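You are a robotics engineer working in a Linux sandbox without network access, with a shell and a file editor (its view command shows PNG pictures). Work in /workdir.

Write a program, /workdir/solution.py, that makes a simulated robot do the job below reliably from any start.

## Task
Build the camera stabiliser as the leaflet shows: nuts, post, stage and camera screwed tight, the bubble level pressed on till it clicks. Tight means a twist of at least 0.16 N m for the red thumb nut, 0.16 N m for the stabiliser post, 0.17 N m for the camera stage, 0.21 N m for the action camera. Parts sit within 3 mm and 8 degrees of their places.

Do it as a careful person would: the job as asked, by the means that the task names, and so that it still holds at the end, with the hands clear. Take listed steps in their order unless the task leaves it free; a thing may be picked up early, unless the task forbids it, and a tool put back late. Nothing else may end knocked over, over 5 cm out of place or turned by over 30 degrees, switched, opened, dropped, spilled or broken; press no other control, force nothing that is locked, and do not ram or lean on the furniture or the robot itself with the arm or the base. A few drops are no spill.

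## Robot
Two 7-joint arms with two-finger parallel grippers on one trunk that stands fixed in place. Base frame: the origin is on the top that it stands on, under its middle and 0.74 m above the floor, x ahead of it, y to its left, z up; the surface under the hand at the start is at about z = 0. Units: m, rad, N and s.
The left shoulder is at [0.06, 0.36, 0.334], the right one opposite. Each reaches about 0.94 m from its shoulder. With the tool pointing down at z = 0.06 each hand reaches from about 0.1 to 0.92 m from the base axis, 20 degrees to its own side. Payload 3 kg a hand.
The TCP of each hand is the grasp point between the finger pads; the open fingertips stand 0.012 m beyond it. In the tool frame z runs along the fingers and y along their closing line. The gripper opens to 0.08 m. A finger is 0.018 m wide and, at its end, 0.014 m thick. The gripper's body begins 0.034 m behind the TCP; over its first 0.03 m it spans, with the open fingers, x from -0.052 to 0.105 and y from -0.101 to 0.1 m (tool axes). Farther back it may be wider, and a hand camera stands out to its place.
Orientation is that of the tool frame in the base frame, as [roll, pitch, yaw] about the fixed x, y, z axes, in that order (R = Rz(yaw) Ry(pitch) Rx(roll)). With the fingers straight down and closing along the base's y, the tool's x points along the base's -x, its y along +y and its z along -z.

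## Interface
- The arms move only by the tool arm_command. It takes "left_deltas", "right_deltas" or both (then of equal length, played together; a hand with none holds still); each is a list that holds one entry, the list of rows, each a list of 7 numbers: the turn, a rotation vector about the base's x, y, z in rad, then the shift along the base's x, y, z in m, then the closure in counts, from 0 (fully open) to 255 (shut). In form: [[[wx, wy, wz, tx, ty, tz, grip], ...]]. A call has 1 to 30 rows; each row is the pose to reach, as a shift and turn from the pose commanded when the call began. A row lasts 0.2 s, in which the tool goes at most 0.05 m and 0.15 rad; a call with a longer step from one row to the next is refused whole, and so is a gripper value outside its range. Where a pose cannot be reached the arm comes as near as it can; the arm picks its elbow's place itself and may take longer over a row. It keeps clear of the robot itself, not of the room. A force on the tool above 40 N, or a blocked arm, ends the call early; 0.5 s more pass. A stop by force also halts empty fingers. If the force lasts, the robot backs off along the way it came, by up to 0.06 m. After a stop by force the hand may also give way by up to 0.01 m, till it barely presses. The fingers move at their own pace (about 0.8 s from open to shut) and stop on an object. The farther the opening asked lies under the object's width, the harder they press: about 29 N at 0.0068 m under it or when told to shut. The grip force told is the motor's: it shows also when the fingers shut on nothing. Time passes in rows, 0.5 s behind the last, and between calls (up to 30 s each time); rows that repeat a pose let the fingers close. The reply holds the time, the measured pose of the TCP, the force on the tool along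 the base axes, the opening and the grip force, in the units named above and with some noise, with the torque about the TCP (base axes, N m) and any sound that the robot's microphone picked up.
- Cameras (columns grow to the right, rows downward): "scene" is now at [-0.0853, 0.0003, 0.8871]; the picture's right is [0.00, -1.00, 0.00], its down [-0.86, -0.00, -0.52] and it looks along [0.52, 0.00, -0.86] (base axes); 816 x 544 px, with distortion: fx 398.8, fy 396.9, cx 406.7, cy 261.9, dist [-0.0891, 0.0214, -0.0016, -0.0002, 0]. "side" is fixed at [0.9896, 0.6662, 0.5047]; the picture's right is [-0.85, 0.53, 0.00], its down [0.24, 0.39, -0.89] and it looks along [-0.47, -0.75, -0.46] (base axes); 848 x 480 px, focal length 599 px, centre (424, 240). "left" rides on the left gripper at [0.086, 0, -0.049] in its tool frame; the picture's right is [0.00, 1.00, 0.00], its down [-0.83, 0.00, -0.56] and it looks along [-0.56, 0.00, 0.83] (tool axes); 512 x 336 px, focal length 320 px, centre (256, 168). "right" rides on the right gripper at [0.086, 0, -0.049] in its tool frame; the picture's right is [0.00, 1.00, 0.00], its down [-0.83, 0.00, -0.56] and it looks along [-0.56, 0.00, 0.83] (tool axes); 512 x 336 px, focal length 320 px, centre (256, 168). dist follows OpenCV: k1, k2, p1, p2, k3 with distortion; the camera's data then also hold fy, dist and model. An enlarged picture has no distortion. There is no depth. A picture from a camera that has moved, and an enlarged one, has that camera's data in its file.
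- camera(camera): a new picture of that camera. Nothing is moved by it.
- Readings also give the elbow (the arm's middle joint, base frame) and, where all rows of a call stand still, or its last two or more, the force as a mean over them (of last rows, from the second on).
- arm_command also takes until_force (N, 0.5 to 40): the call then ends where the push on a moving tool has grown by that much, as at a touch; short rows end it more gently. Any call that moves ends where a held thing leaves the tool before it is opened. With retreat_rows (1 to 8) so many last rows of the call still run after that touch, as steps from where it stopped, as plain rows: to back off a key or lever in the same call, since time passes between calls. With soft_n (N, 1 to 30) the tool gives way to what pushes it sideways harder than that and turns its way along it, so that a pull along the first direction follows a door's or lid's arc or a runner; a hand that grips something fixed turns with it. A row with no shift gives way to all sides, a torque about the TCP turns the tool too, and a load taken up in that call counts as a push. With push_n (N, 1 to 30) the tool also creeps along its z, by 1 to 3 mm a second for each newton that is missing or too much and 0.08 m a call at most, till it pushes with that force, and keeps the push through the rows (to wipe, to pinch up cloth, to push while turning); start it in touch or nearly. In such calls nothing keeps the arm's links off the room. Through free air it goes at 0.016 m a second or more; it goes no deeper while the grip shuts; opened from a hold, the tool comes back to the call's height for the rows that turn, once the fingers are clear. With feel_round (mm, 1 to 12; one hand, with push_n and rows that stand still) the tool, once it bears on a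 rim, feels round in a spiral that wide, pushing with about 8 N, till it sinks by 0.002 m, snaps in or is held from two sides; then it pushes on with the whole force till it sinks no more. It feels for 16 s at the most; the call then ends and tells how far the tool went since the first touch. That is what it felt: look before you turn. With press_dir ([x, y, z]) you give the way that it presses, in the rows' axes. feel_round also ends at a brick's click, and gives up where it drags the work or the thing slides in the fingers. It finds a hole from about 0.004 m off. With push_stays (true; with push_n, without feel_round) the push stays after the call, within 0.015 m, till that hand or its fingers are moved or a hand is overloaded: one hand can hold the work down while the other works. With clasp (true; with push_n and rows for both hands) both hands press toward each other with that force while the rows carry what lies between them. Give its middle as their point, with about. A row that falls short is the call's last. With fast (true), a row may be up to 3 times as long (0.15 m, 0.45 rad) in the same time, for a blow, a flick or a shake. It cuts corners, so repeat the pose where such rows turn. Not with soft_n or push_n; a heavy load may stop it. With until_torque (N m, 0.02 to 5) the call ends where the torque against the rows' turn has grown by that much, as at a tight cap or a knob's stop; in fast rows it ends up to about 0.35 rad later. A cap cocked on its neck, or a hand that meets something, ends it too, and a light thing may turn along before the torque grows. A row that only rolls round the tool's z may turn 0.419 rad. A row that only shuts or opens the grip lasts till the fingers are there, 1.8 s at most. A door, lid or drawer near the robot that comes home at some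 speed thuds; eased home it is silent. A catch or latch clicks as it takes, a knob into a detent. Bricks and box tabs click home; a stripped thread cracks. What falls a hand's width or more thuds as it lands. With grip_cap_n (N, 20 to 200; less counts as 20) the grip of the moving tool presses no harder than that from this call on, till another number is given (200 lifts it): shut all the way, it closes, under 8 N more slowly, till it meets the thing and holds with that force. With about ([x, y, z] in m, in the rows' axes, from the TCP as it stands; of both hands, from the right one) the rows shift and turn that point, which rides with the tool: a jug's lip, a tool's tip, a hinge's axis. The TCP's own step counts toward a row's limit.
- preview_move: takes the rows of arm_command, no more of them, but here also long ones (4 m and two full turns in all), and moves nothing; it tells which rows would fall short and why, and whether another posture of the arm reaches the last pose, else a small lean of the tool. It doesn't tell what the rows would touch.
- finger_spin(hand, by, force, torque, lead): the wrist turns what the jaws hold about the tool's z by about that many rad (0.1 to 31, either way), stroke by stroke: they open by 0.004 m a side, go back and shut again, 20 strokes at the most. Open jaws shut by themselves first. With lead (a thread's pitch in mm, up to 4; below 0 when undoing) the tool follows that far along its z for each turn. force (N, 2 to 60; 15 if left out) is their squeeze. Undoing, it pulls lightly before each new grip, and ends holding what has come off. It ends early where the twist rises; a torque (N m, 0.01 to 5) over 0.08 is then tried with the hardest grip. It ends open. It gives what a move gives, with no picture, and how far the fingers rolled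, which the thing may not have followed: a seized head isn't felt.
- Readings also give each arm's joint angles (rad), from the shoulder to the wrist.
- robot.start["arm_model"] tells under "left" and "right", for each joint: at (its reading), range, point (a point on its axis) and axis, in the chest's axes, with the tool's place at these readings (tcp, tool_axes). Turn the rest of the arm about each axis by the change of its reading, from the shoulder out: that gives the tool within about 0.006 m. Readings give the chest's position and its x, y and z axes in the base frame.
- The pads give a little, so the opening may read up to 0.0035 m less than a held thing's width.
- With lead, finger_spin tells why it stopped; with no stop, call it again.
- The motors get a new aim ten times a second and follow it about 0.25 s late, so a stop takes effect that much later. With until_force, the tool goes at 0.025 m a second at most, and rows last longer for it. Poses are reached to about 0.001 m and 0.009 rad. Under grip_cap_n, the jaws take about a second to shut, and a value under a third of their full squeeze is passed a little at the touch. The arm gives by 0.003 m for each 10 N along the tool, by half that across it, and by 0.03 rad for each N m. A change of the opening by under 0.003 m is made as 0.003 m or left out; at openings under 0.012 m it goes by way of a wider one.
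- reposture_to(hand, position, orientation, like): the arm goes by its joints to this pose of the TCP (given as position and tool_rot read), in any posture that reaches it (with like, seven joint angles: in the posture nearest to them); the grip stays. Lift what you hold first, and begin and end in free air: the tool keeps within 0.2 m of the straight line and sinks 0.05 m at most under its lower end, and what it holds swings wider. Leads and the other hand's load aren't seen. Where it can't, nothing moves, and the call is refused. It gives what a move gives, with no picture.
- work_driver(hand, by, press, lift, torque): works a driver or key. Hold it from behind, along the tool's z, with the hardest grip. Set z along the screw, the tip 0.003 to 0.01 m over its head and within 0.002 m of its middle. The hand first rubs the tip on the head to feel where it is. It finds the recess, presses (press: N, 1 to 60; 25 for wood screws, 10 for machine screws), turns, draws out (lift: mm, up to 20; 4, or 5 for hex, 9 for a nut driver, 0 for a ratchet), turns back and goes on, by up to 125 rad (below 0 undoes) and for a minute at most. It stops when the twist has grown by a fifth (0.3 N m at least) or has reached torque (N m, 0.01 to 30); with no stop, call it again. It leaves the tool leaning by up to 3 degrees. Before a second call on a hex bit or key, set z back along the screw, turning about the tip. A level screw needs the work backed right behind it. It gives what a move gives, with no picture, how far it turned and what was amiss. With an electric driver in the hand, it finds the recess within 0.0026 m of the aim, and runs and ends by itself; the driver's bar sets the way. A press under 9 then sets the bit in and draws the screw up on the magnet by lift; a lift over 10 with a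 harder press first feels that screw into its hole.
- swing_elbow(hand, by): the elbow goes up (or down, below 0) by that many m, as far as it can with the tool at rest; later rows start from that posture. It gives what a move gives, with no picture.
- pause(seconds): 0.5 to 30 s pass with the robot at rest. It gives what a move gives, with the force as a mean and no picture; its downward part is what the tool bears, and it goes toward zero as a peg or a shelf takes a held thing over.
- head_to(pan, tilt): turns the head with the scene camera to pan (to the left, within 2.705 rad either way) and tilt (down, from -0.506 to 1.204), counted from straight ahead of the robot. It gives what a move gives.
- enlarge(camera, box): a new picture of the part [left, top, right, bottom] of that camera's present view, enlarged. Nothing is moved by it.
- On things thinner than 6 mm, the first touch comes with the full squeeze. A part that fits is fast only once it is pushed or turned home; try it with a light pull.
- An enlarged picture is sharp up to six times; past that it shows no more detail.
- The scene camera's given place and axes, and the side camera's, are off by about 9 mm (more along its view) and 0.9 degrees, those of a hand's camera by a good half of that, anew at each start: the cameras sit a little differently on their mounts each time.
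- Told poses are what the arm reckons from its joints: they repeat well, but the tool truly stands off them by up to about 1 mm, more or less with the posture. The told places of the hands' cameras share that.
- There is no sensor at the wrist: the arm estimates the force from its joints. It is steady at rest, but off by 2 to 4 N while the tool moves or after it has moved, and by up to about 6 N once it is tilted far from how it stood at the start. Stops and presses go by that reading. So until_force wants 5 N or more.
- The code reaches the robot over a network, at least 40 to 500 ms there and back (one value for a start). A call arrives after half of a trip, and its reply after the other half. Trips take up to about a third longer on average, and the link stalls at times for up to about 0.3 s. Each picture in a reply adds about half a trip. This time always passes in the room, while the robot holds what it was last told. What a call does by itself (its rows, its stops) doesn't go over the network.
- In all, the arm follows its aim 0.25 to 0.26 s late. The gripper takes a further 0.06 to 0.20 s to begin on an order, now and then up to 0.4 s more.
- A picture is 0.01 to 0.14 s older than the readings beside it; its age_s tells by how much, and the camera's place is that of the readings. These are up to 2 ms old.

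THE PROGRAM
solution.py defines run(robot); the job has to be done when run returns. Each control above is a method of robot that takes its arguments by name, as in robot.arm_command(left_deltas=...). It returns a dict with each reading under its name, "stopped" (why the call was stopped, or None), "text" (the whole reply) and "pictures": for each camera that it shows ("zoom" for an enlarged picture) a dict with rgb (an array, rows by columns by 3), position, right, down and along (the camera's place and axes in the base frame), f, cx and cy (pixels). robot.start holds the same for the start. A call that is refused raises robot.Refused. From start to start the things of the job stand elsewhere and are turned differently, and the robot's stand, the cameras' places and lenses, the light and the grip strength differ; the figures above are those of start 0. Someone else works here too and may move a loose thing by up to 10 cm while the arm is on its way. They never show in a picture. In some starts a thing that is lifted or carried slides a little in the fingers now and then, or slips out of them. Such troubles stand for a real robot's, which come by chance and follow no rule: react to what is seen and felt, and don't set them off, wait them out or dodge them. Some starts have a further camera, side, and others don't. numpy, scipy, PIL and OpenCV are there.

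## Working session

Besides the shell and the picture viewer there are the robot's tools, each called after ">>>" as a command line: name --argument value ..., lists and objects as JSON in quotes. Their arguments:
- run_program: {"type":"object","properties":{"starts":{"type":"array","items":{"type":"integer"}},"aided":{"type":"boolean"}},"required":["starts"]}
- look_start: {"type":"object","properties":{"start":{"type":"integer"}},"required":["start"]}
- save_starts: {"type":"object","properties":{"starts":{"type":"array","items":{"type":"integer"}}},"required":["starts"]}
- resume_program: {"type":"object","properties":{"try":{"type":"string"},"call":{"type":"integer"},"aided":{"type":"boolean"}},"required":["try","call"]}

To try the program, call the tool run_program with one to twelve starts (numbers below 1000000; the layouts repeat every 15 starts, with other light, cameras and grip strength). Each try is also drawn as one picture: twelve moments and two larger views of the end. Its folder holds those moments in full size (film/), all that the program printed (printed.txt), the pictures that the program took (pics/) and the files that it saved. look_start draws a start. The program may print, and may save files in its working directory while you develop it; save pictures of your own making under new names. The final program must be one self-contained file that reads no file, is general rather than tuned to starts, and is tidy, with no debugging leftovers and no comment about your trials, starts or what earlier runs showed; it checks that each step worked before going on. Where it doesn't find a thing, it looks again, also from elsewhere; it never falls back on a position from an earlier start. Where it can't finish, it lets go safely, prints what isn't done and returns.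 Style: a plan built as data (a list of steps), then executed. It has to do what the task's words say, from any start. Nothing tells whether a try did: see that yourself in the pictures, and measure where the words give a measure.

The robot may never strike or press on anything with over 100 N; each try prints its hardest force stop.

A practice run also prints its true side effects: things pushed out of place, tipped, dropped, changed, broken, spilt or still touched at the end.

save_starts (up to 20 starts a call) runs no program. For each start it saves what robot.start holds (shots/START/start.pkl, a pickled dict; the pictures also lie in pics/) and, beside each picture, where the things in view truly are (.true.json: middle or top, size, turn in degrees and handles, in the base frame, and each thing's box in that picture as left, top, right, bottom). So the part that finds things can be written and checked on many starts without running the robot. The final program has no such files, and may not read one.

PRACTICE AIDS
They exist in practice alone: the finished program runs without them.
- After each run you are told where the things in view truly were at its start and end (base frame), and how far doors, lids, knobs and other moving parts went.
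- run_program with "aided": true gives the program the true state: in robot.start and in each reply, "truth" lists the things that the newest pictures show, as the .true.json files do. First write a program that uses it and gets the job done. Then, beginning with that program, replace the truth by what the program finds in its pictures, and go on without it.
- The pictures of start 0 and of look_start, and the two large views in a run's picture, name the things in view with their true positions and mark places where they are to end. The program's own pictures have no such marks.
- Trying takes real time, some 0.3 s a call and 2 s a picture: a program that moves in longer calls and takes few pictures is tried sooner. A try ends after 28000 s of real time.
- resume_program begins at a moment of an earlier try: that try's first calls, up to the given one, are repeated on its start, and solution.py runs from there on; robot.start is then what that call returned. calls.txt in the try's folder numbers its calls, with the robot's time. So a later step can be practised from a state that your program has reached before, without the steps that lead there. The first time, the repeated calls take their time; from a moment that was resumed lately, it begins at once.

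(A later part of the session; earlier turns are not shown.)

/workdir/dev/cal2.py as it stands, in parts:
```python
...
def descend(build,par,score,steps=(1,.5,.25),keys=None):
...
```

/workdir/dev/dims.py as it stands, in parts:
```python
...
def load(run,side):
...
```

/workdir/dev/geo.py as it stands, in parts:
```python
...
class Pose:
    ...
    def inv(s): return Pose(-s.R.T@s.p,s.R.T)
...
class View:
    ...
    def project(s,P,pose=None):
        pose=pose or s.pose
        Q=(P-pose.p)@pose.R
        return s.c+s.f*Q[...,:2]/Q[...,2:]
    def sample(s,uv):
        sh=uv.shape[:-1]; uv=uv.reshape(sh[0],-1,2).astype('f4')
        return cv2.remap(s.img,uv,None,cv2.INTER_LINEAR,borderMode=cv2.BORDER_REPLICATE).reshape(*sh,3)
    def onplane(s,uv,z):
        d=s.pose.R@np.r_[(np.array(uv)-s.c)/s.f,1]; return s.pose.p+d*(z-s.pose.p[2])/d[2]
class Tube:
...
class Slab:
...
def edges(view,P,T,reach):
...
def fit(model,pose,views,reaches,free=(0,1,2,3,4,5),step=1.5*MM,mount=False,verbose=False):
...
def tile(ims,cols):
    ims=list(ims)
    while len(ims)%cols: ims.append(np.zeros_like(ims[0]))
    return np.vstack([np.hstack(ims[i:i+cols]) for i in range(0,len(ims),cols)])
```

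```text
{'position': array([-0.0834,  0.    ,  0.8891]), 'right': array([ 0.0004, -1.    ,  0.    ]), 'down': array([-0.8409, -0.0004, -0.5412]), 'along': array([ 0.5412,  0.0002, -0.8409]), 'f': 395.4, 'cx': 406.7, 'cy': 261.9, 'fy': 393.5, 'dist': array([-0.0891,  0.0214, -0.0016, -0.0002,  0.    ]), 'model': 'radial', 'age_s': 0.046}
wide [155, 116, 659, 452] 602.4 (542, 816, 3)
half [365, 177, 637, 359] 1131.6 (542, 816, 3)
half [176, 177, 448, 358] 1138.4 (542, 816, 3)
tile [491, 249, 659, 361] 1807.8 (542, 816, 3)
tile [379, 249, 547, 361] 1871.9 (542, 816, 3)
tile [267, 249, 435, 361] 1871.9 (542, 816, 3)
tile [155, 249, 323, 361] 1810.7 (542, 816, 3)
tile [481, 179, 630, 278] 2070.6 (542, 816, 3)
tile [382, 179, 531, 278] 2129.6 (542, 816, 3)
tile [283, 179, 432, 278] 2129.6 (542, 816, 3)
tile [184, 179, 332, 278] 2086.9 (542, 816, 3)

start 24: the program ran to its end; ended at 11 s after 15 calls; force stops 0; side effects: none; picture: runs/013_start24/film.png
truly, at the start (base frame, m): large counterweight middle [0.392, -0.129, 0.017], turned -108.0 degrees; large counterweight middle [0.399, 0.078, 0.017], turned -99.0 degrees; small counterweight middle [0.508, -0.092, 0.017], turned 88.0 degrees; large counterweight middle [0.321, 0.059, 0.005], turned -37.0 degrees; large counterweight middle [0.319, -0.203, 0.005], turned 64.0 degrees; small counterweight middle [0.413, -0.259, 0.012], turned -157.0 degrees; bearing ring middle [0.643, 0.204, 0.016], turned 59.0 degrees; gimbal handle middle [0.512, 0.443, 0.02], turned -86.0 degrees; top collar middle [0.557, 0.084, 0.018], turned 34.0 degrees; red thumb nut middle [0.458, -0.179, 0.019], turned -138.0 degrees; red thumb nut middle [0.376, -0.037, 0.019], turned 156.0 degrees; stabiliser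 post middle [0.41, 0.3, 0.095], turned 90.0 degrees; camera stage middle [0.354, 0.246, 0.026], turned -104.0 degrees; action camera middle [0.506, 0.253, 0.032], turned -143.0 degrees; bubble level middle [0.66, 0.413, 0.019], turned -141.0 degrees; stabiliser foot middle [0.495, 0.1, 0.039], turned 90.0 degrees
truly, at the end (base frame, m): large counterweight middle [0.392, -0.129, 0.017], turned -108.0 degrees; large counterweight middle [0.399, 0.078, 0.017], turned -99.0 degrees; small counterweight middle [0.508, -0.092, 0.017], turned 88.0 degrees; large counterweight middle [0.321, 0.059, 0.005], turned -37.0 degrees; large counterweight middle [0.319, -0.203, 0.005], turned 64.0 degrees; small counterweight middle [0.413, -0.259, 0.012], turned -157.0 degrees; bearing ring middle [0.643, 0.204, 0.016], turned 59.0 degrees; gimbal handle middle [0.512, 0.443, 0.02], turned -86.0 degrees; top collar middle [0.557, 0.084, 0.018], turned 34.0 degrees; red thumb nut middle [0.458, -0.179, 0.019], turned -138.0 degrees; red thumb nut middle [0.376, -0.037, 0.019], turned 156.0 degrees; stabiliser post middle [0.41, 0.3, 0.095], turned 90.0 degrees; camera stage middle [0.354, 0.246, 0.026], turned -104.0 degrees; action camera middle [0.506, 0.253, 0.032], turned -143.0 degrees; bubble level middle [0.66, 0.413, 0.019], turned -141.0 degrees; orange patch lead middle [0.34, 0.65, 0.003]
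park r wall 3 t 4.0 [ 361.1 -619.1  360. ] yaw -34.3 F [ 0.1 -0.6  0. ] T [ 0.08 -0.04 -0.07] gap 0.08 gf 0.0 
[-0.283 -0.525 -0.382  2.482 -0.208  1.159  0.066]
park l wall 4 t 6.6 [359.2 620.6 359.8] yaw 34.2 F [ 0.5 -1.9 -0.6] T [0.19 0.12 0.06] gap 0.08 gf 0.0 
[-0.347 -0.517 -0.33   2.485 -0.18   1.154  0.033]
8, -0.05]
right_finger_gap: 0.08
right_grip_force: 0.1
right_joint angles: [-0.283, -0.525, -0.382, 2.482, -0.208, 1.159, 0.065]
right_elbow: [-0.037, -0.364, 0.6461]
chest position: [0.0002, -0.0001, 0.334]
chest axes: [[1.0, 0.0, 0.0], [0.0, 1.0, 0.0], [0.0, 0.0, 1.0]]
head pan, tilt: [0.002, 1.0] dict_keys([])
{'position': array([-0.0834,  0.0001,  0.8891]), 'right': array([ 0.0015, -1.    ,  0.    ]), 'down': array([-0.8412, -0.0013, -0.5407]), 'along': array([ 0.5407,  0.0008, -0.8412]), 'f': 376.2, 'cx': 406.7, 'cy': 261.9, 'fy': 374.4, 'dist': array([-0.0891,  0.0214, -0.0016, -0.0002,  0.    ]), 'model': 'radial', 'age_s': 0.028}
wide [167, 123, 647, 443] 601.8 (542, 816, 3)
half [368, 181, 626, 354] 1132.8 (542, 816, 3)
half [188, 181, 447, 353] 1139.9 (542, 816, 3)
tile [487, 250, 647, 357] 1805.5 (542, 816, 3)
tile [380, 250, 540, 356] 1881.3 (542, 816, 3)
tile [274, 250, 434, 356] 1882.9 (542, 816, 3)
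tile [167, 249, 327, 356] 1808.4 (542, 816, 3)
tile [478, 183, 619, 278] 2072.8 (542, 816, 3)
tile [384, 183, 525, 277] 2133.6 (542, 816, 3)
tile [289, 183, 431, 277] 2135.8 (542, 816, 3)
tile [195, 183, 336, 277] 2084.2 (542, 816, 3)

start 25: the program ran to its end; ended at 12 s after 15 calls; force stops 0; side effects: none; picture: runs/013_start25/film.png
truly, at the start (base frame, m): large counterweight middle [0.392, -0.093, 0.017], turned 114.0 degrees; large counterweight middle [0.374, -0.181, 0.017], turned 74.0 degrees; small counterweight middle [0.565, -0.338, 0.017], turned 143.0 degrees; large counterweight middle [0.404, -0.25, 0.017], turned 14.0 degrees; large counterweight middle [0.608, -0.132, 0.017], turned -1.0 degrees; small counterweight middle [0.65, -0.049, 0.017], turned -141.0 degrees; bearing ring middle [0.459, 0.349, 0.016], turned 58.0 degrees; gimbal handle middle [0.568, 0.165, 0.026], turned -97.0 degrees; top collar middle [0.671, 0.098, 0.013], turned 57.0 degrees; red thumb nut middle [0.463, -0.392, 0.007], turned 39.0 degrees; red thumb nut middle [0.566, -0.27, 0.019], turned 37.0 degrees; stabiliser post middle [0.41, 0.2, 0.095], turned 90.0 degrees; camera stage middle [0.389, 0.094, 0.026], turned 94.0 degrees; action camera middle [0.601, 0.302, 0.032], turned -51.0 degrees; bubble level middle [0.631, 0.054, 0.019], turned 126.0 degrees; stabiliser foot middle [0.495, 0.0, 0.039], turned 90.0 degrees
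truly, at the end (base frame, m): large counterweight middle [0.392, -0.093, 0.017], turned 114.0 degrees; large counterweight middle [0.374, -0.181, 0.017], turned 74.0 degrees; small counterweight middle [0.565, -0.338, 0.017], turned 143.0 degrees; large counterweight middle [0.404, -0.25, 0.017], turned 14.0 degrees; large counterweight middle [0.608, -0.132, 0.017], turned -1.0 degrees; small counterweight middle [0.65, -0.049, 0.017], turned -141.0 degrees; bearing ring middle [0.459, 0.349, 0.016], turned 58.0 degrees; gimbal handle middle [0.568, 0.165, 0.026], turned -97.0 degrees; top collar middle [0.671, 0.098, 0.013], turned 57.0 degrees; red thumb nut middle [0.463, -0.392, 0.007], turned 39.0 degrees; red thumb nut middle [0.566, -0.27, 0.019], turned 37.0 degrees; stabiliser post middle [0.41, 0.2, 0.095], turned 90.0 degrees; camera stage middle [0.389, 0.094, 0.026], turned 94.0 degrees; action camera middle [0.601, 0.302, 0.032], turned -51.0 degrees; bubble level middle [0.631, 0.054, 0.019], turned 126.0 degrees; tour t-shirt middle [0.286, -0.486, 0.035], its own corners (two of the hem, then the upper outer ends) [[0.262, -0.426, 0.001], [0.309, -0.477, 0.001], [0.275, -0.592, 0.001], [0.247, -0.511, 0.001]], the middle of its top edge [0.264, -0.502, 0.077], 17% lying open
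park r wall 2 t 3.6 [ 360.4 -618.9  360.6] yaw -34.0 F [ 1.6 -0.7 -0.2] T [-0.17  0.14  0.04] gap 0.08 gf 0.1 
[-0.323 -0.52  -0.347  2.482 -0.185  1.159  0.042]
park l wall 5 t 6.9 [359.5 620.6 360.3] yaw 34.2 F [-0.2 -0.5 -1.2] T [ 0.03 -0.27 -0.11] gap 0.08 gf 0.1 
[-0.337 -0.518 -0.339  2.484 -0.183  1.155  0.038]
0.23, -0.15]
right_finger_gap: 0.08
right_grip_force: 0.1
right_joint angles: [-0.323, -0.52, -0.347, 2.482, -0.185, 1.159, 0.042]
right_elbow: [-0.034, -0.3579, 0.6471]
chest position: [0.0001, 0.0, 0.3341]
chest axes: [[1.0, 0.0, 0.0], [0.0, 1.0, 0.0], [0.0, 0.0, 1.0]]
head pan, tilt: [0.0, 0.998] dict_keys([])
{'position': array([-0.0834,  0.    ,  0.8891]), 'right': array([ 0.0008, -1.    ,  0.    ]), 'down': array([-0.841 , -0.0007, -0.5411]), 'along': array([ 0.5411,  0.0004, -0.841 ]), 'f': 435.2, 'cx': 406.7, 'cy': 261.9, 'fy': 433.2, 'dist': array([-0.0891,  0.0214, -0.0016, -0.0002,  0.    ]), 'model': 'radial', 'age_s': 0.017}
wide [130, 102, 684, 471] 604.0 (542, 816, 3)
half [361, 169, 660, 368] 1139.4 (542, 816, 3)
half [153, 169, 453, 368] 1140.4 (542, 816, 3)
tile [499, 248, 685, 371] 1797.0 (542, 816, 3)
tile [376, 248, 561, 371] 1875.7 (542, 816, 3)
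tile [253, 248, 438, 371] 1877.1 (542, 816, 3)
tile [129, 248, 314, 371] 1808.8 (542, 816, 3)
tile [489, 171, 652, 280] 2082.0 (542, 816, 3)
tile [380, 171, 543, 280] 2130.0 (542, 816, 3)
tile [271, 171, 434, 280] 2130.0 (542, 816, 3)
tile [162, 171, 325, 280] 2086.5 (542, 816, 3)

start 26: the program ran to its end; ended at 10 s after 15 calls; force stops 0; side effects: none; picture: runs/013_start26/film.png
truly, at the start (base frame, m): large counterweight middle [0.391, -0.092, 0.017], turned -54.0 degrees; large counterweight middle [0.359, -0.225, 0.017], turned -98.0 degrees; small counterweight middle [0.629, -0.192, 0.017], turned 173.0 degrees; large counterweight middle [0.513, -0.28, 0.017], turned -95.0 degrees; large counterweight middle [0.591, -0.058, 0.017], turned -98.0 degrees; small counterweight middle [0.372, -0.289, 0.017], turned 58.0 degrees; bearing ring middle [0.664, 0.218, 0.016], turned -164.0 degrees; gimbal handle middle [0.364, 0.108, 0.026], turned 92.0 degrees; top collar middle [0.561, 0.01, 0.018], turned -27.0 degrees; red thumb nut middle [0.627, -0.115, 0.019], turned 55.0 degrees; red thumb nut middle [0.643, -0.377, 0.007], turned -152.0 degrees; stabiliser post middle [0.41, 0.2, 0.095], turned 90.0 degrees; camera stage middle [0.534, 0.161, 0.026], turned -171.0 degrees; action camera middle [0.551, 0.261, 0.032], turned 157.0 degrees; bubble level middle [0.64, 0.174, 0.019], turned -105.0 degrees; stabiliser foot middle [0.495, 0.0, 0.039], turned 90.0 degrees
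truly, at the end (base frame, m): large counterweight middle [0.391, -0.092, 0.017], turned -54.0 degrees; large counterweight middle [0.359, -0.225, 0.017], turned -98.0 degrees; small counterweight middle [0.629, -0.192, 0.017], turned 173.0 degrees; large counterweight middle [0.513, -0.28, 0.017], turned -95.0 degrees; large counterweight middle [0.591, -0.058, 0.017], turned -98.0 degrees; small counterweight middle [0.372, -0.289, 0.017], turned 58.0 degrees; bearing ring middle [0.664, 0.218, 0.016], turned -164.0 degrees; gimbal handle middle [0.364, 0.108, 0.026], turned 92.0 degrees; top collar middle [0.561, 0.01, 0.018], turned -27.0 degrees; red thumb nut middle [0.627, -0.115, 0.019], turned 55.0 degrees; red thumb nut middle [0.643, -0.377, 0.007], turned -152.0 degrees; stabiliser post middle [0.41, 0.2, 0.095], turned 90.0 degrees; camera stage middle [0.534, 0.161, 0.026], turned -171.0 degrees; action camera middle [0.551, 0.261, 0.032], turned 157.0 degrees; bubble level middle [0.64, 0.174, 0.019], turned -105.0 degrees; tour t-shirt middle [0.286, -0.486, 0.035], its own corners (two of the hem, then the upper outer ends) [[0.262, -0.426, 0.001], [0.309, -0.477, 0.001], [0.276, -0.592, 0.001], [0.247, -0.51, 0.001]], the middle of its top edge [0.265, -0.502, 0.077], 17% lying open
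park r wall 2 t 3.6 [ 360.5 -619.8  360.3] yaw -34.5 F [-0.7  0.9 -0.3] T [-0.11 -0.02  0.16] gap 0.0801 gf 0.1 
[-0.304 -0.518 -0.367  2.478 -0.192  1.162  0.054]
park l wall 4 t 6.6 [359.5 620.  359.9] yaw 34.5 F [1.1 1.3 0.3] T [-0.29  0.24  0.02] gap 0.0801 gf 0.1 
[-0.3   -0.525 -0.374  2.485 -0.195  1.155  0.054]
01, 0.12]
right_finger_gap: 0.0801
right_grip_force: 0.0
right_joint angles: [-0.304, -0.518, -0.367, 2.478, -0.192, 1.162, 0.054]
right_elbow: [-0.034, -0.3611, 0.647]
chest position: [0.0003, -0.0, 0.334]
chest axes: [[1.0, 0.0, 0.0], [0.0, 1.0, 0.0], [0.0, 0.0, 1.0]]
head pan, tilt: [-0.002, 1.0] dict_keys([])
{'position': array([-0.0834, -0.0002,  0.889 ]), 'right': array([-0.0018, -1.    ,  0.    ]), 'down': array([-0.8411,  0.0015, -0.5408]), 'along': array([ 0.5408, -0.001 , -0.8411]), 'f': 365.4, 'cx': 406.7, 'cy': 261.9, 'fy': 363.7, 'dist': array([-0.0891,  0.0214, -0.0016, -0.0002,  0.    ]), 'model': 'radial', 'age_s': 0.041}
wide [173, 127, 639, 438] 601.7 (542, 816, 3)
half [368, 183, 619, 351] 1133.5 (542, 816, 3)
half [193, 184, 445, 351] 1140.2 (542, 816, 3)
tile [484, 250, 639, 353] 1810.7 (542, 816, 3)
tile [380, 250, 536, 354] 1862.9 (542, 816, 3)
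tile [277, 250, 432, 354] 1862.9 (542, 816, 3)
tile [173, 250, 329, 354] 1801.5 (542, 816, 3)
tile [475, 185, 612, 277] 2078.8 (542, 816, 3)
tile [383, 185, 521, 277] 2118.3 (542, 816, 3)
tile [292, 185, 429, 277] 2118.3 (542, 816, 3)
tile [200, 186, 338, 277] 2068.0 (542, 816, 3)
```

```bash
cd /workdir; python - <<'E'
import pickle,cv2,numpy as np,sys
sys.path.insert(0,'dev'); from geo import tile
ims=[]
for s in range(15,27):
    st,log=pickle.load(open(f'runs/013_start{s}/log.pkl','rb'))
    im=log[1][1]['rgb'][...,::-1][70:480]; ims.append(cv2.resize(im,None,fx=.8,fy=.8,interpolation=cv2.INTER_AREA))
cv2.imwrite('tmp/m.png',tile(ims,3))
ims=[]
for s,i in ((15,2),(15,3),(20,2),(20,3)):
    st,log=pickle.load(open(f'runs/013_start{s}/log.pkl','rb')); ims.append(log[i][1]['rgb'][...,::-1])
cv2.imwrite('tmp/m2.png',tile([ims[1],ims[0],ims[3],ims[2]],2))
print(log[2][2][:2]); print({k:v for k,v in log[2][1].items() if k!='rgb'})
E
```

```text
[{'name': 'large counterweight', 'centre': [0.574, -0.135, 0.017], 'size': [0.046, 0.044, 0.01], 'yaw': 63.0, 'tilt': 0, 'foot_top_z': [0.012, 0.022]}, {'name': 'large counterweight', 'centre': [0.378, -0.227, 0.017], 'size': [0.046, 0.044, 0.01], 'yaw': -5.0, 'tilt': 0, 'foot_top_z': [0.012, 0.022]}]
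{'position': array([-8.35e-02,  1.00e-04,  8.89e-01]), 'right': array([ 9.e-04, -1.e+00,  0.e+00]), 'down': array([-8.420e-01, -8.000e-04, -5.395e-01]), 'along': array([ 5.395e-01,  5.000e-04, -8.420e-01]), 'f': 1132.8, 'cx': 124.9, 'cy': 254.5, 'age_s': 0.024}
```

View /workdir/tmp/m.png

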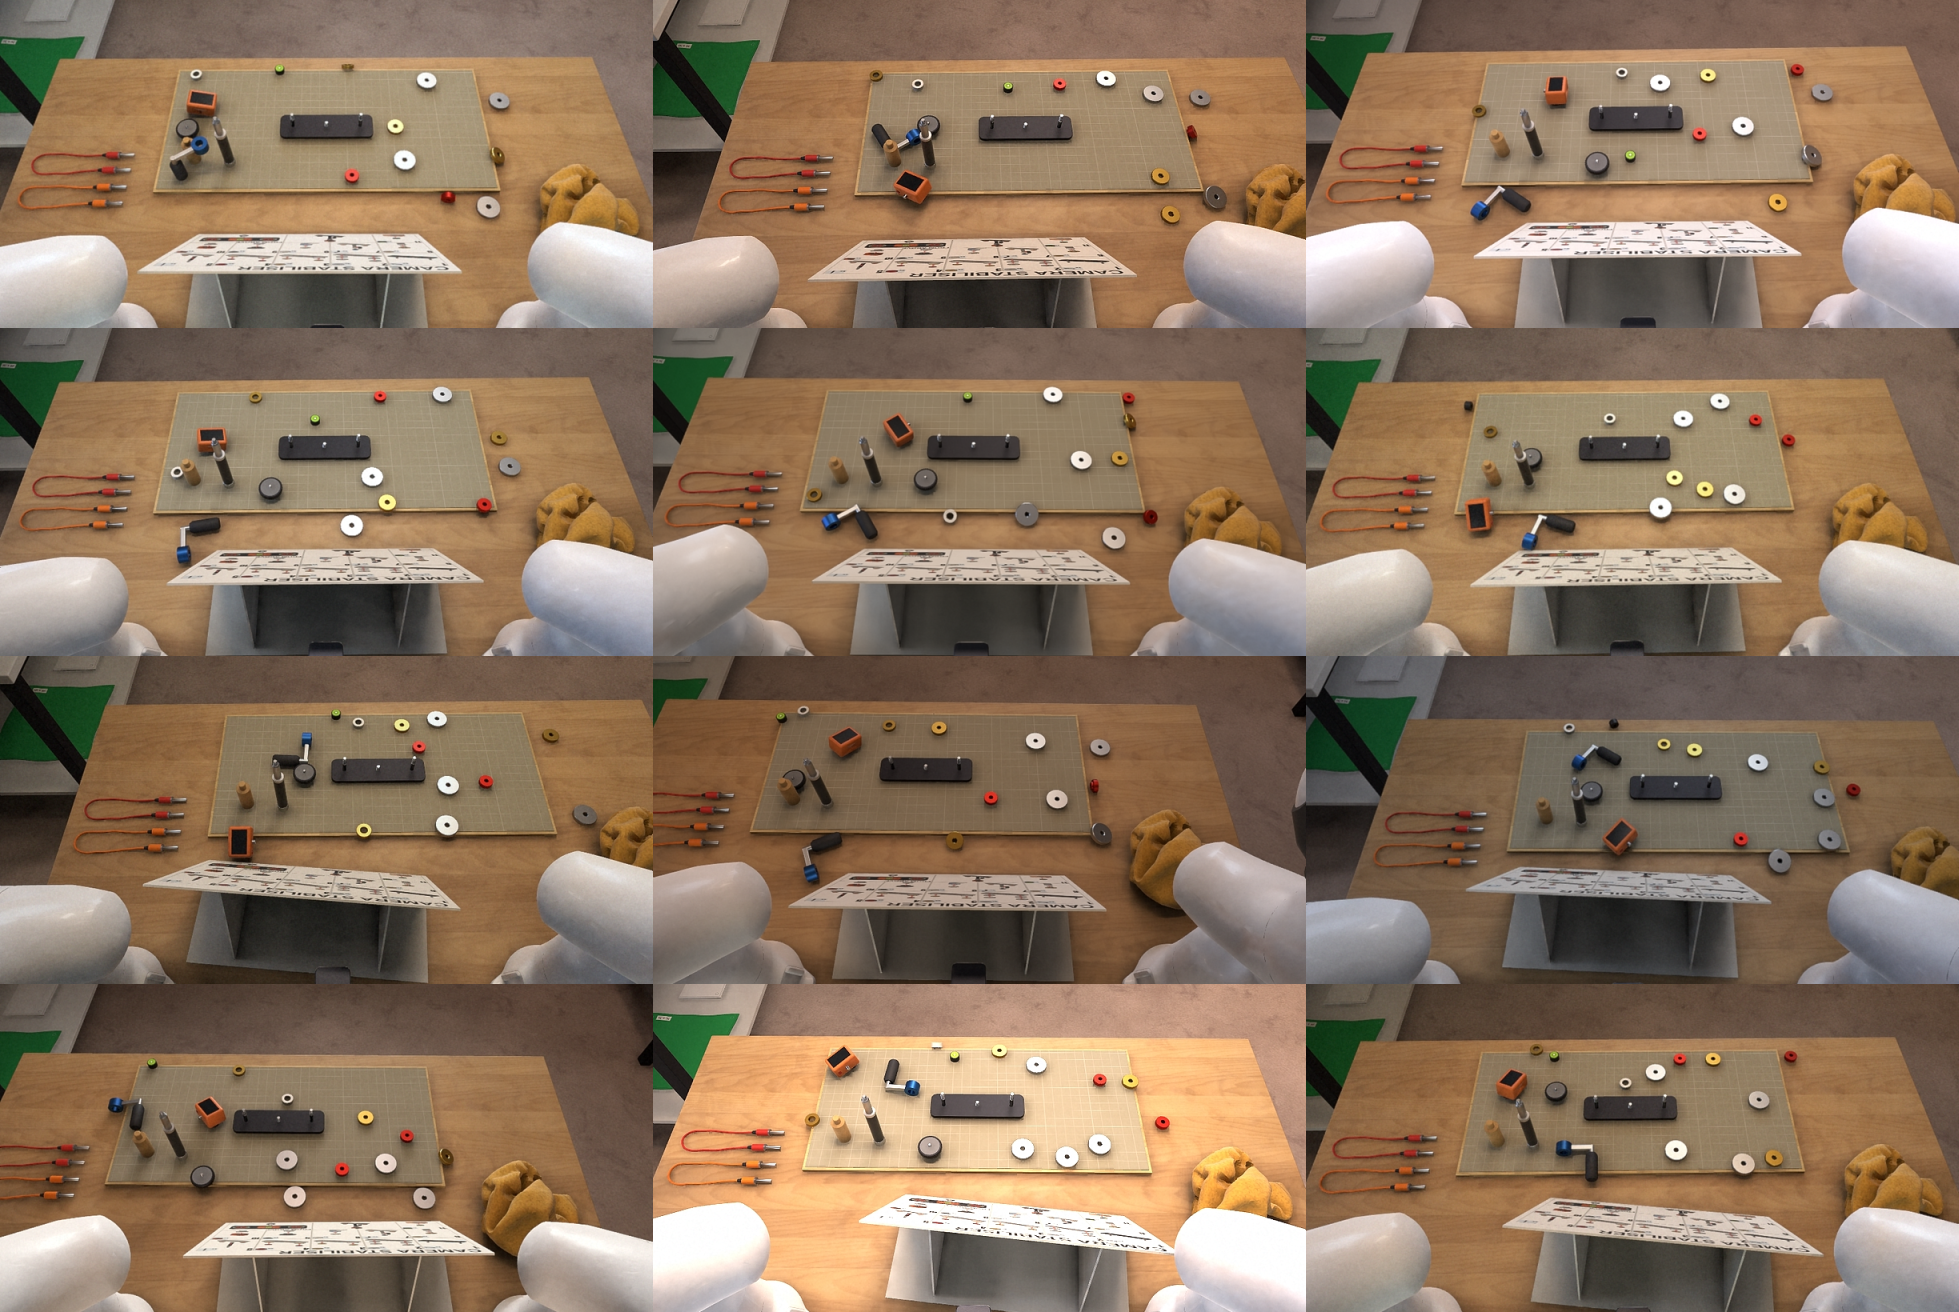

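View /workdir/tmp/m2.png

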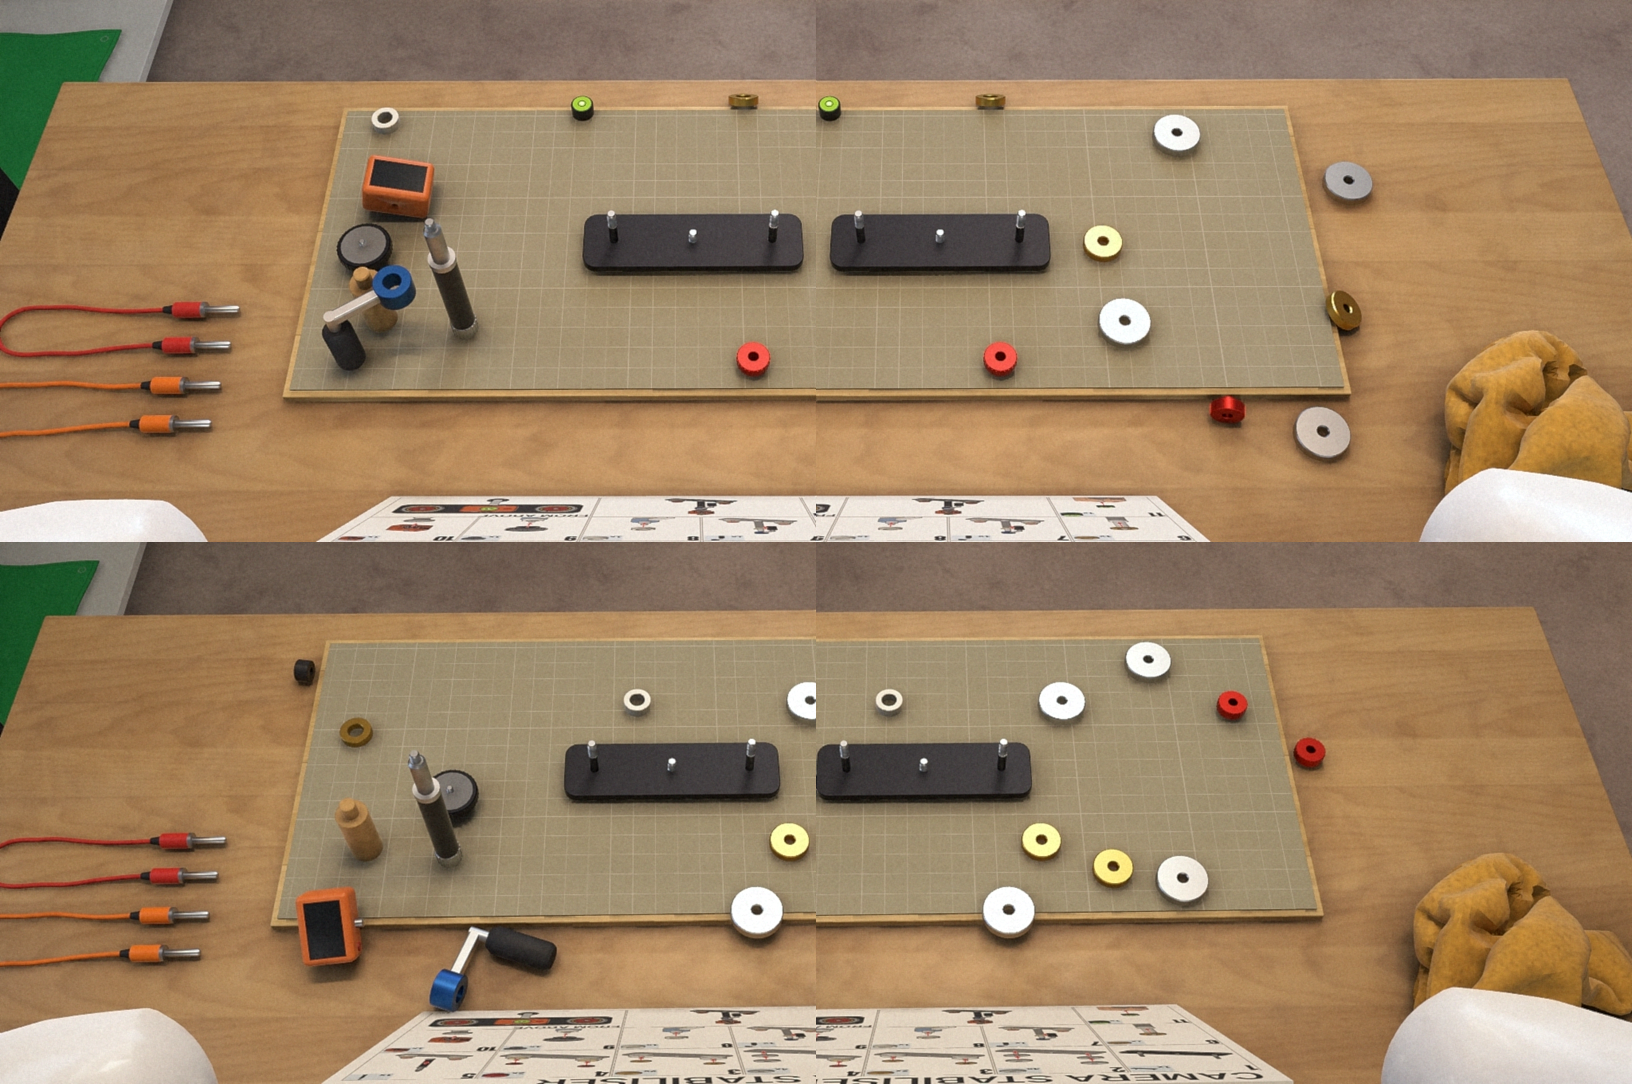

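```bash
cd /workdir; cat > src/a_geometry.py <<'E'
"""Builds the camera stabiliser from the loose parts on the bench.

The head camera finds the parts, the hand cameras measure them against edge models, and every
move is first played through on a model of the arm and the bench. PLAN lists the steps.
Lengths are in metres, except in the drawings of the parts, which are in millimetres.
"""
from dataclasses import dataclass
from itertools import product

import cv2
import numpy as np
from scipy.spatial.transform import Rotation

MM = 0.001
DEG = np.pi / 180
X, Y, Z = np.eye(3)


class Failed(Exception):
    """A step did not work."""


# ---------------------------------------------------------------------------- geometry

def norm(v):
    return np.sqrt((v * v).sum(-1))


def unit(v):
    return v / np.maximum(norm(v), 1e-12)[..., None]


def turn(vector):
    return cv2.Rodrigues(np.asarray(vector, float))[0]


def turn_vector(R):
    return Rotation.from_matrix(R).as_rotvec()


def angle_between(a, b):
    return np.arccos(np.clip(a @ b, -1, 1))


def wrapped(angle, period=2 * np.pi):
    return (angle + period / 2) % period - period / 2


def swing(a, b):
    """The shortest turn that takes direction a to direction b, as a vector."""
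    axis = np.cross(a, b)
    return angle_between(a, b) * (unit(axis) if norm(axis) > 1e-9 else X)


class Pose:
    def __init__(self, p=(0, 0, 0), R=np.eye(3)):
        self.p, self.R = np.array(p, float), np.array(R, float)

    def __call__(self, points):
        return np.asarray(points) @ self.R.T + self.p

    def __matmul__(self, other):
        return Pose(self(other.p), self.R @ other.R)

    def local(self, points):
        return (points - self.p) @ self.R

    def inverse(self):
        return Pose(-self.p @ self.R, self.R.T)

    def shifted(self, by):
        return Pose(self.p + by, self.R)

    def turned(self, vector, about=None):
        about = self.p if about is None else about
        R = turn(vector)
        return Pose(about + R @ (self.p - about), R @ self.R)

    @property
    def axis(self):
        return self.R[:, 2]

    @property
    def yaw(self):
        return np.arctan2(self.R[1, 0], self.R[0, 0])

    @property
    def tilt(self):
        return angle_between(self.axis, Z)


def upright(p, yaw=0.0):
    return Pose(p, turn(Z * yaw))


class Solid:
    """A prism along z with rounded corners, and perhaps a bore and chamfers."""

    def __init__(self, colour, half, z, corner=0.3, bore=0, chamfer=0, at=(0, 0, 0), R=np.eye(3),
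                 rims=(True, True)):
        self.colour, self.rims = colour, rims
        self.half = np.array([*half, (z[1] - z[0]) / 2]) * MM
        self.corner, self.bore, self.chamfer = corner * MM, bore * MM, chamfer * MM
        self.pose = Pose(np.array(at) * MM, R) @ Pose(Z * (z[0] + z[1]) / 2 * MM)
        self.radius = np.hypot(norm(self.half[:2] - self.corner) + self.corner, self.half[2])

    def distance(self, points):
        Q = np.abs(self.pose.local(points))
        u, v = Q[..., 0] - self.half[0] + self.corner, Q[..., 1] - self.half[1] + self.corner
        side = np.hypot(np.maximum(u, 0), np.maximum(v, 0)) + np.minimum(np.maximum(u, v), 0) - self.corner
        if self.bore:
            side = np.maximum(side, self.bore - np.hypot(Q[..., 0], Q[..., 1]))
        end = Q[..., 2] - self.half[2]
        plain = np.hypot(np.maximum(side, 0), np.maximum(end, 0)) + np.minimum(np.maximum(side, end), 0)
        return np.maximum(plain, (side + end + self.chamfer) * 0.707)

    def ring(self, core, radius, z, step):
        """Points and tangents round a rectangle grown by a radius."""
        angles = np.concatenate([(k + np.linspace(0, 1, 16)) * np.pi / 2 for k in range(5)])
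        signs = np.repeat([(1, 1), (-1, 1), (-1, -1), (1, -1), (1, 1)], 16, axis=0)
        line = (signs * core + radius * np.c_[np.cos(angles), np.sin(angles)])[:65]
        along = np.r_[0, np.cumsum(norm(np.diff(line, axis=0)))]
        count = max(8, int(along[-1] / step))
        t = (np.arange(count) + 0.5) / count * along[-1]
        here, ahead = (np.c_[np.interp(s, along, line[:, 0]), np.interp(s, along, line[:, 1]), z + 0 * t]
                       for s in (t - 1e-5, t + 1e-5))
        return here, unit(ahead - here)

    def creases(self, step):
        core, c = self.half[:2] - self.corner, self.chamfer
        for sign, shown in zip((-1, 1), self.rims):
            for inset, drop in {(c, 0), (0, c)} if shown else ():
                z = sign * (self.half[2] - drop)
                yield self.ring(core, self.corner - inset, z, step)
                if self.bore:
                    yield self.ring(np.zeros(2), self.bore + inset, z, step)

    def grazed(self, eye, axis, length, step):
        """The lines along one axis where sight from the eye grazes the rounded corners."""
        i, j = (axis + 1) % 3, (axis + 2) % 3
        count = max(2, int(2 * length / step))
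        core = self.half - self.corner
        for a, b in product((1, -1), repeat=2):
            centre = np.array([a * core[i], b * core[j]])
            away = eye[[i, j]] - centre
            for sign in (1, -1):
                angle = np.arctan2(away[1], away[0]) + sign * np.arccos(min(1, self.corner / norm(away)))
                out = np.array([np.cos(angle), np.sin(angle)])
                if min(out * (a, b)) >= 0:
                    points = np.zeros((count, 3))
                    points[:, axis] = ((np.arange(count) + 0.5) / count * 2 - 1) * length
                    points[:, [i, j]] = centre + self.corner * out
                    yield points, np.tile(np.eye(3)[axis], (count, 1))

    def silhouettes(self, eye, step):
        return self.grazed(eye, 2, self.half[2] - self.chamfer, step)

    @lru_cache(maxsize=None)
    def fixed_lines(self, step):
        return list(self.creases(step))

    def lines(self, eye, step):
        """Points and tangents of all edges that may show from the eye."""
        found = [*self.fixed_lines(step), *self.silhouettes(self.pose.local(eye), step)]
        return [(self.pose(points), tangents @ self.pose.R.T) for points, tangents in found]

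    @lru_cache(maxsize=None)
    def skin(self, step):
        """Points spread over the surface, and their normals."""
        axes = [np.linspace(-h, h, int(2 * h / step) + 3) for h in self.half]
        points = np.array(list(product(*axes)))
        points = self.pose(points[(np.abs(points) > self.half - 1e-9).any(1)] * 1.01)
        for _ in range(3):
            depth = self.distance(points)
            normals = unit(np.column_stack([self.distance(points + 1e-6 * e) - depth for e in np.eye(3)]))
            points = points - depth[:, None] * normals
        return points, normals


class Pillow(Solid):
    """A box that is rounded on all its edges."""

    def distance(self, points):
        Q = np.abs(self.pose.local(points)) - self.half + self.corner
        return norm(np.maximum(Q, 0)) + np.minimum(Q.max(-1), 0) - self.corner

    def creases(self, step):
        return ()

    def silhouettes(self, eye, step):
        return [line for k in range(3) for line in self.grazed(eye, k, self.half[k] - self.corner, step)]


def tube(colour, radius, z, **details):
    return Solid(colour, (radius, radius), z, corner=radius, **details)


E
sed -i 's/^from itertools import product/from functools import lru_cache\nfrom itertools import product/' src/a_geometry.py
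cat > dev/s1.py <<'E'
import sys,pickle; sys.path.insert(0,'dev')
from geo import *
from cal2 import foot,descend
np.set_printoptions(precision=3,suppress=True,linewidth=200)
def mat(hx=166,hy=349,ins=5,dx=4): return [Slab(hy,hx,0,12,.3,at=(0,-dx,0)),Slab(hy-ins,hx-ins,11,12.5,.3,at=(0,-dx,0),rims=(0,1)),Slab(100,29,15,23.4,12)]
Y0={1:-.1,6:-.1,8:-.1,13:-.1,14:-.1,7:.1,9:.1}
S=[]
for s in range(15,27):
    st,log=pickle.load(open(f'runs/013_start{s}/log.pkl','rb'))
    V=[View(l[1]) for l in log[2:4]]
    T0=Pose([.495,Y0.get(s%15,0),0],turn(Z*np.pi/2))
    T,q=fit([Slab(100,29,15,23.4,12)],T0,V,[25,20,12,8,4,2],free=(0,1,5),step=4*MM)
    T,q=fit(mat(),T,V,[12,10,8,6,4,3,2,2],step=6*MM); print(s,(T.p-T0.p)*1000,np.rad2deg(Rot.from_matrix(T.R@T0.R.T).as_rotvec()),round(q,2)); S.append((V,T,T0,log))
def score(m): return np.mean([fit(m,T,V,[2,1.5],step=8*MM)[1] for V,T,_,_ in S[:6]])
par=descend(mat,dict(hx=166,hy=349,ins=5,dx=4),score,steps=(2,1,.5))
out={}
for s,(V,T,T0,log) in zip(range(15,27),S):
    T,q=fit(mat(**par),T,V,[4,3,2,2],step=6*MM); v=V[0]; fix=v.told.inv()@T0@T.inv()@v.told; out[s]=(fix.p,fix.R)
    w=View(log[1][1],fix); im=w.rgb.astype(float); m=np.median(w.sample(w.project(T0(np.array([[x,y,.012] for x in np.linspace(-.3,.3,30) for y in np.linspace(-.14,.14,9)])))[:,None])[:,0],0); m=(m*m-400)/255
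    n=im/m*[146,140,112]; white=((n.min(2)>.85*n.max(2))&(n.min(2)>150)).astype('u1')
    u=w.project(np.array([[.26,0,0],[.1,0,.27]])); white[:int(u[0,1])-30]=0; white[int(u[1,1])+25:]=0
    white=cv2.morphologyEx(white,cv2.MORPH_CLOSE,np.ones((3,3))); k,lab,stt,_=cv2.connectedComponentsWithStats(white); i=1+np.argmax(stt[1:,2])
    h=cv2.convexHull(np.argwhere(lab==i)[:,::-1].astype('i4')); c=cv2.approxPolyDP(h,5,True)[:,0]; c=c[np.argsort(c[:,1])]
    print(s,fix.p*1000,m.round(),len(c),[ (w.onplane(p,0 if j<2 else .267)[:2]*1000).round().tolist() for j,p in enumerate(c)])
pickle.dump(out,open('tmp/fix.pkl','wb'))
E
time python dev/s1.py
```

```text
15 [-4.437 -0.515  1.267] [-0.094  3.767  0.129] 0.32
16 [-8.416  1.421  0.897] [0.005 4.133 0.547] 0.3
17 [ 3.712 -8.326 19.038] [-0.759  3.442  0.275] 0.34
18 [13.216  2.775  0.167] [-0.341  3.251  0.461] 0.32
19 [11.06  12.809  2.518] [ 0.544  3.384 -0.05 ] 0.29
20 [16.664 16.65  -6.431] [0.512 2.964 1.128] 0.32
21 [ 14.877 -10.574  17.532] [-0.708  3.009  0.063] 0.3
22 [25.038 14.813  6.557] [ 0.633  2.601 -0.197] 0.34
23 [ -4.834   4.97  -18.791] [ 0.218  4.15  -0.102] 0.27
24 [ 39.553   4.222 -32.318] [ 0.622 -1.286  0.064] 0.05
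25 [ 0.405  2.843 10.171] [-0.293  3.454 -0.68 ] 0.34
26 [-3.634  5.034  8.496] [0.211 3.532 0.693] 0.3
2 0.323 {'hx': 168, 'hy': 347, 'ins': 5, 'dx': 4}
1 0.323 {'hx': 168, 'hy': 347, 'ins': 5, 'dx': 4}
0.5 0.326 {'hx': 167.5, 'hy': 347.5, 'ins': 5, 'dx': 4}
15 [ 1.427 81.515  8.779] [166. 149. 118.] 5 [[247.0, 26.0], [246.0, 241.0], [120.0, -118.0], [77.0, 223.0], [76.0, -160.0]]
16 [-4.848 84.222 11.881] [160. 136. 106.] 4 [[240.0, -198.0], [240.0, 217.0], [79.0, 193.0], [74.0, -179.0]]
17 [ 2.513 87.84  16.946] [166. 146. 122.] 4 [[252.0, -211.0], [255.0, 206.0], [81.0, -199.0], [82.0, 198.0]]
18 [ 3.956 86.408 -1.958] [159. 146. 120.] 4 [[252.0, -207.0], [254.0, 204.0], [81.0, -196.0], [81.0, 196.0]]
19 [ 7.705 88.454  2.004] [143. 124.  98.] 5 [[255.0, 204.0], [254.0, -207.0], [81.0, 195.0], [80.0, -197.0], [75.0, 136.0]]
20 [-3.231 81.328 -9.597] [159. 143. 112.] 4 [[254.0, -206.0], [254.0, 207.0], [80.0, -197.0], [80.0, 197.0]]
21 [ 0.577 91.067 11.152] [138. 120.  92.] 4 [[285.0, 237.0], [249.0, -175.0], [111.0, 239.0], [76.0, -156.0]]
22 [10.319 87.624 -3.023] [122. 100.  76.] 4 [[248.0, 235.0], [249.0, -178.0], [75.0, 223.0], [77.0, -170.0]]
23 [ 4.449 79.021 -8.216] [113. 106.  93.] 4 [[302.0, 194.0], [284.0, -200.0], [126.0, 212.0], [110.0, -185.0]]
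24 [-26.398  12.274 -49.624] [142. 122.  98.] 4 [[218.0, -212.0], [214.0, 193.0], [74.0, 197.0], [74.0, -224.0]]
25 [11.696 82.719 12.443] [241. 207. 165.] 5 [[286.0, 127.0], [245.0, -275.0], [111.0, 142.0], [79.0, -154.0], [79.0, -241.0]]
26 [-3.946 80.446 13.453] [142. 120.  92.] 5 [[286.0, 148.0], [241.0, -256.0], [111.0, 163.0], [79.0, 111.0], [74.0, -224.0]]
real	0m12.777s
user	0m12.446s
sys	0m0.411s
```

```bash
cd /workdir; cat > dev/s2.py <<'E'
import sys,pickle; sys.path.insert(0,'dev')
from geo import *
from cal2 import foot
np.set_printoptions(precision=2,suppress=True,linewidth=200)
Y0={1:-.1,6:-.1,8:-.1,13:-.1,14:-.1,7:.1,9:.1}
out={}; prof=[]
def disc(r,h,hole,c): return Tube(r,0,h,hole,1,at=np.array(c)*1000-[0,0,h/2])
for s in range(15,27):
    st,log=pickle.load(open(f'runs/013_start{s}/log.pkl','rb')); y0=Y0.get(s%15,0)
    V=[View(l[1]) for l in log[2:4]]
    M=[Slab(29,100,15,23.4,12,at=(495,y0*1000,0)),Tube(11,12,26,at=(410,y0*1000+200,0)),Tube(11,121,128,at=(410,y0*1000+200,0)),Tube(7,128,167.5,ch=1.75,at=(410,y0*1000+200,0))]
    T,q=fit(M[:1],Pose(),V,[25,20,12,8,4,2],free=(0,1),step=4*MM)
    D={'large':(23,10,4.6),'small':(18,9,4.6),'beari':(15,8,7.5),'top c':(13,11,7.5)}
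    for t in log[1][2]:
        if t['name'][:5] in D and t['tilt']==0: M.append(disc(*D[t['name'][:5]],t['centre']))
    T,q=fit(M,T,V,[8,6,5,4,3,2,2,1.5,1.5],step=3*MM)
    v=V[0]; fix=v.told.inv()@T.inv()@v.told; out[s]=(fix.p,fix.R)
    print(s,fix.p*1000,np.rad2deg(Rot.from_matrix(fix.R).as_rotvec()),round(q,2))
    w=View(log[1][1],fix); m=np.median(w.sample(w.project(np.array([[.495+y,y0+x,.012] for x in np.linspace(-.3,.3,30) for y in np.linspace(-.14,.14,9)]))[:,None])[:,0],0); m=(m*m-400)/255
    n=w.rgb/m*[146,140,112]; white=((n.min(2)>.85*n.max(2))&(n.min(2)>150)).astype('u1')
    u=w.project(np.array([[.26,0,0],[.1,0,.27]])); white[:int(u[0,1])-30]=0; white[int(u[1,1])+25:]=0
    white=cv2.morphologyEx(white,cv2.MORPH_CLOSE,np.ones((3,3))); k,lab,stt,_=cv2.connectedComponentsWithStats(white); i=1+np.argmax(stt[1:,2])
    h=cv2.convexHull(np.argwhere(lab==i)[:,::-1].astype('i4')); c=cv2.approxPolyDP(h,5,True)[:,0]; c=c[np.argsort(c[:,1])]
    if len(c)==4: print('     ',[ (w.onplane(p,0 if j<2 else .267)[:2]*1000).round().tolist() for j,p in enumerate(c)])
    V=[View(l[1],fix) for l in log[4:]]
    def strip(f):
        P=np.array([[f(a,b) for a in np.linspace(-.03,.03,241)] for b in np.linspace(-1,1,40)]); R=[]
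        for v in V:
            uv=v.project(P); ok=((uv>0)&(uv<v.size)).all((1,2)); R+=list(v.sample(uv)[ok])
        return np.median(R,0)
    prof.append(np.vstack([strip(lambda a,b:[.333+a,y0+b*.3,.012]),strip(lambda a,b:[.665+a,y0+b*.3,.012]),strip(lambda a,b:[.5+b*.14,y0-.349+a,.012]),strip(lambda a,b:[.5+b*.14,y0+.349+a,.012])]))
pickle.dump(out,open('tmp/fix.pkl','wb'))
im=np.repeat(((np.array(prof)**2-400)/255).clip(0,255).astype('u1'),14,0)[...,::-1].copy()
for k in range(4):
    for j in range(-3,4): im[:8 if j else 16,k*241+120+j*40]=255
cv2.imwrite('tmp/m.png',cv2.resize(im,None,fx=1.6,fy=1.6))
E
python dev/s2.py
```

```text
15 [ 0.09 -2.01  2.41] [ 0.31 -0.03  0.16] 0.22
      [[259.0, -173.0], [258.0, 247.0], [108.0, -173.0], [108.0, 243.0]]
16 [-2.29  2.6   6.56] [0.78 0.2  0.39] 0.24
      [[254.0, -201.0], [252.0, 222.0], [103.0, -198.0], [101.0, 218.0]]
17 [ 1.53 10.79 13.18] [ 0.11 -0.56  0.65] 0.28
      [[268.0, -211.0], [267.0, 211.0], [115.0, -209.0], [114.0, 208.0]]
18 [ 2.45  1.27 -6.34] [-0.28  0.02  0.53] 0.27
19 [ 4.56  4.53 -3.91] [-0.08  0.45 -0.39] 0.24
20 [ -3.35  -6.32 -15.6 ] [-0.65  1.06  0.61] 0.3
      [[267.0, -212.0], [266.0, 212.0], [116.0, -209.0], [116.0, 209.0]]
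21 [ 0.83 13.5   7.46] [-0.17 -0.65  0.41] 0.24
      [[297.0, 242.0], [262.0, -179.0], [145.0, 251.0], [110.0, -164.0]]
22 [ 8.04  8.67 -6.05] [-0.55  0.38 -0.56] 0.27
23 [  6.19  -1.01 -11.17] [ 0.93 -0.07 -0.26] 0.26
      [[309.0, 227.0], [296.0, -204.0], [160.0, 221.0], [145.0, -195.0]]
24 [ 25.61 -30.45   1.74] [-2.5  -1.5  -0.18] 0.06
25 [12.1   0.9   7.75] [-0.01 -0.48 -0.43] 0.27
26 [-5.33 -2.07  8.44] [0.06 0.56 0.4 ] 0.31
```

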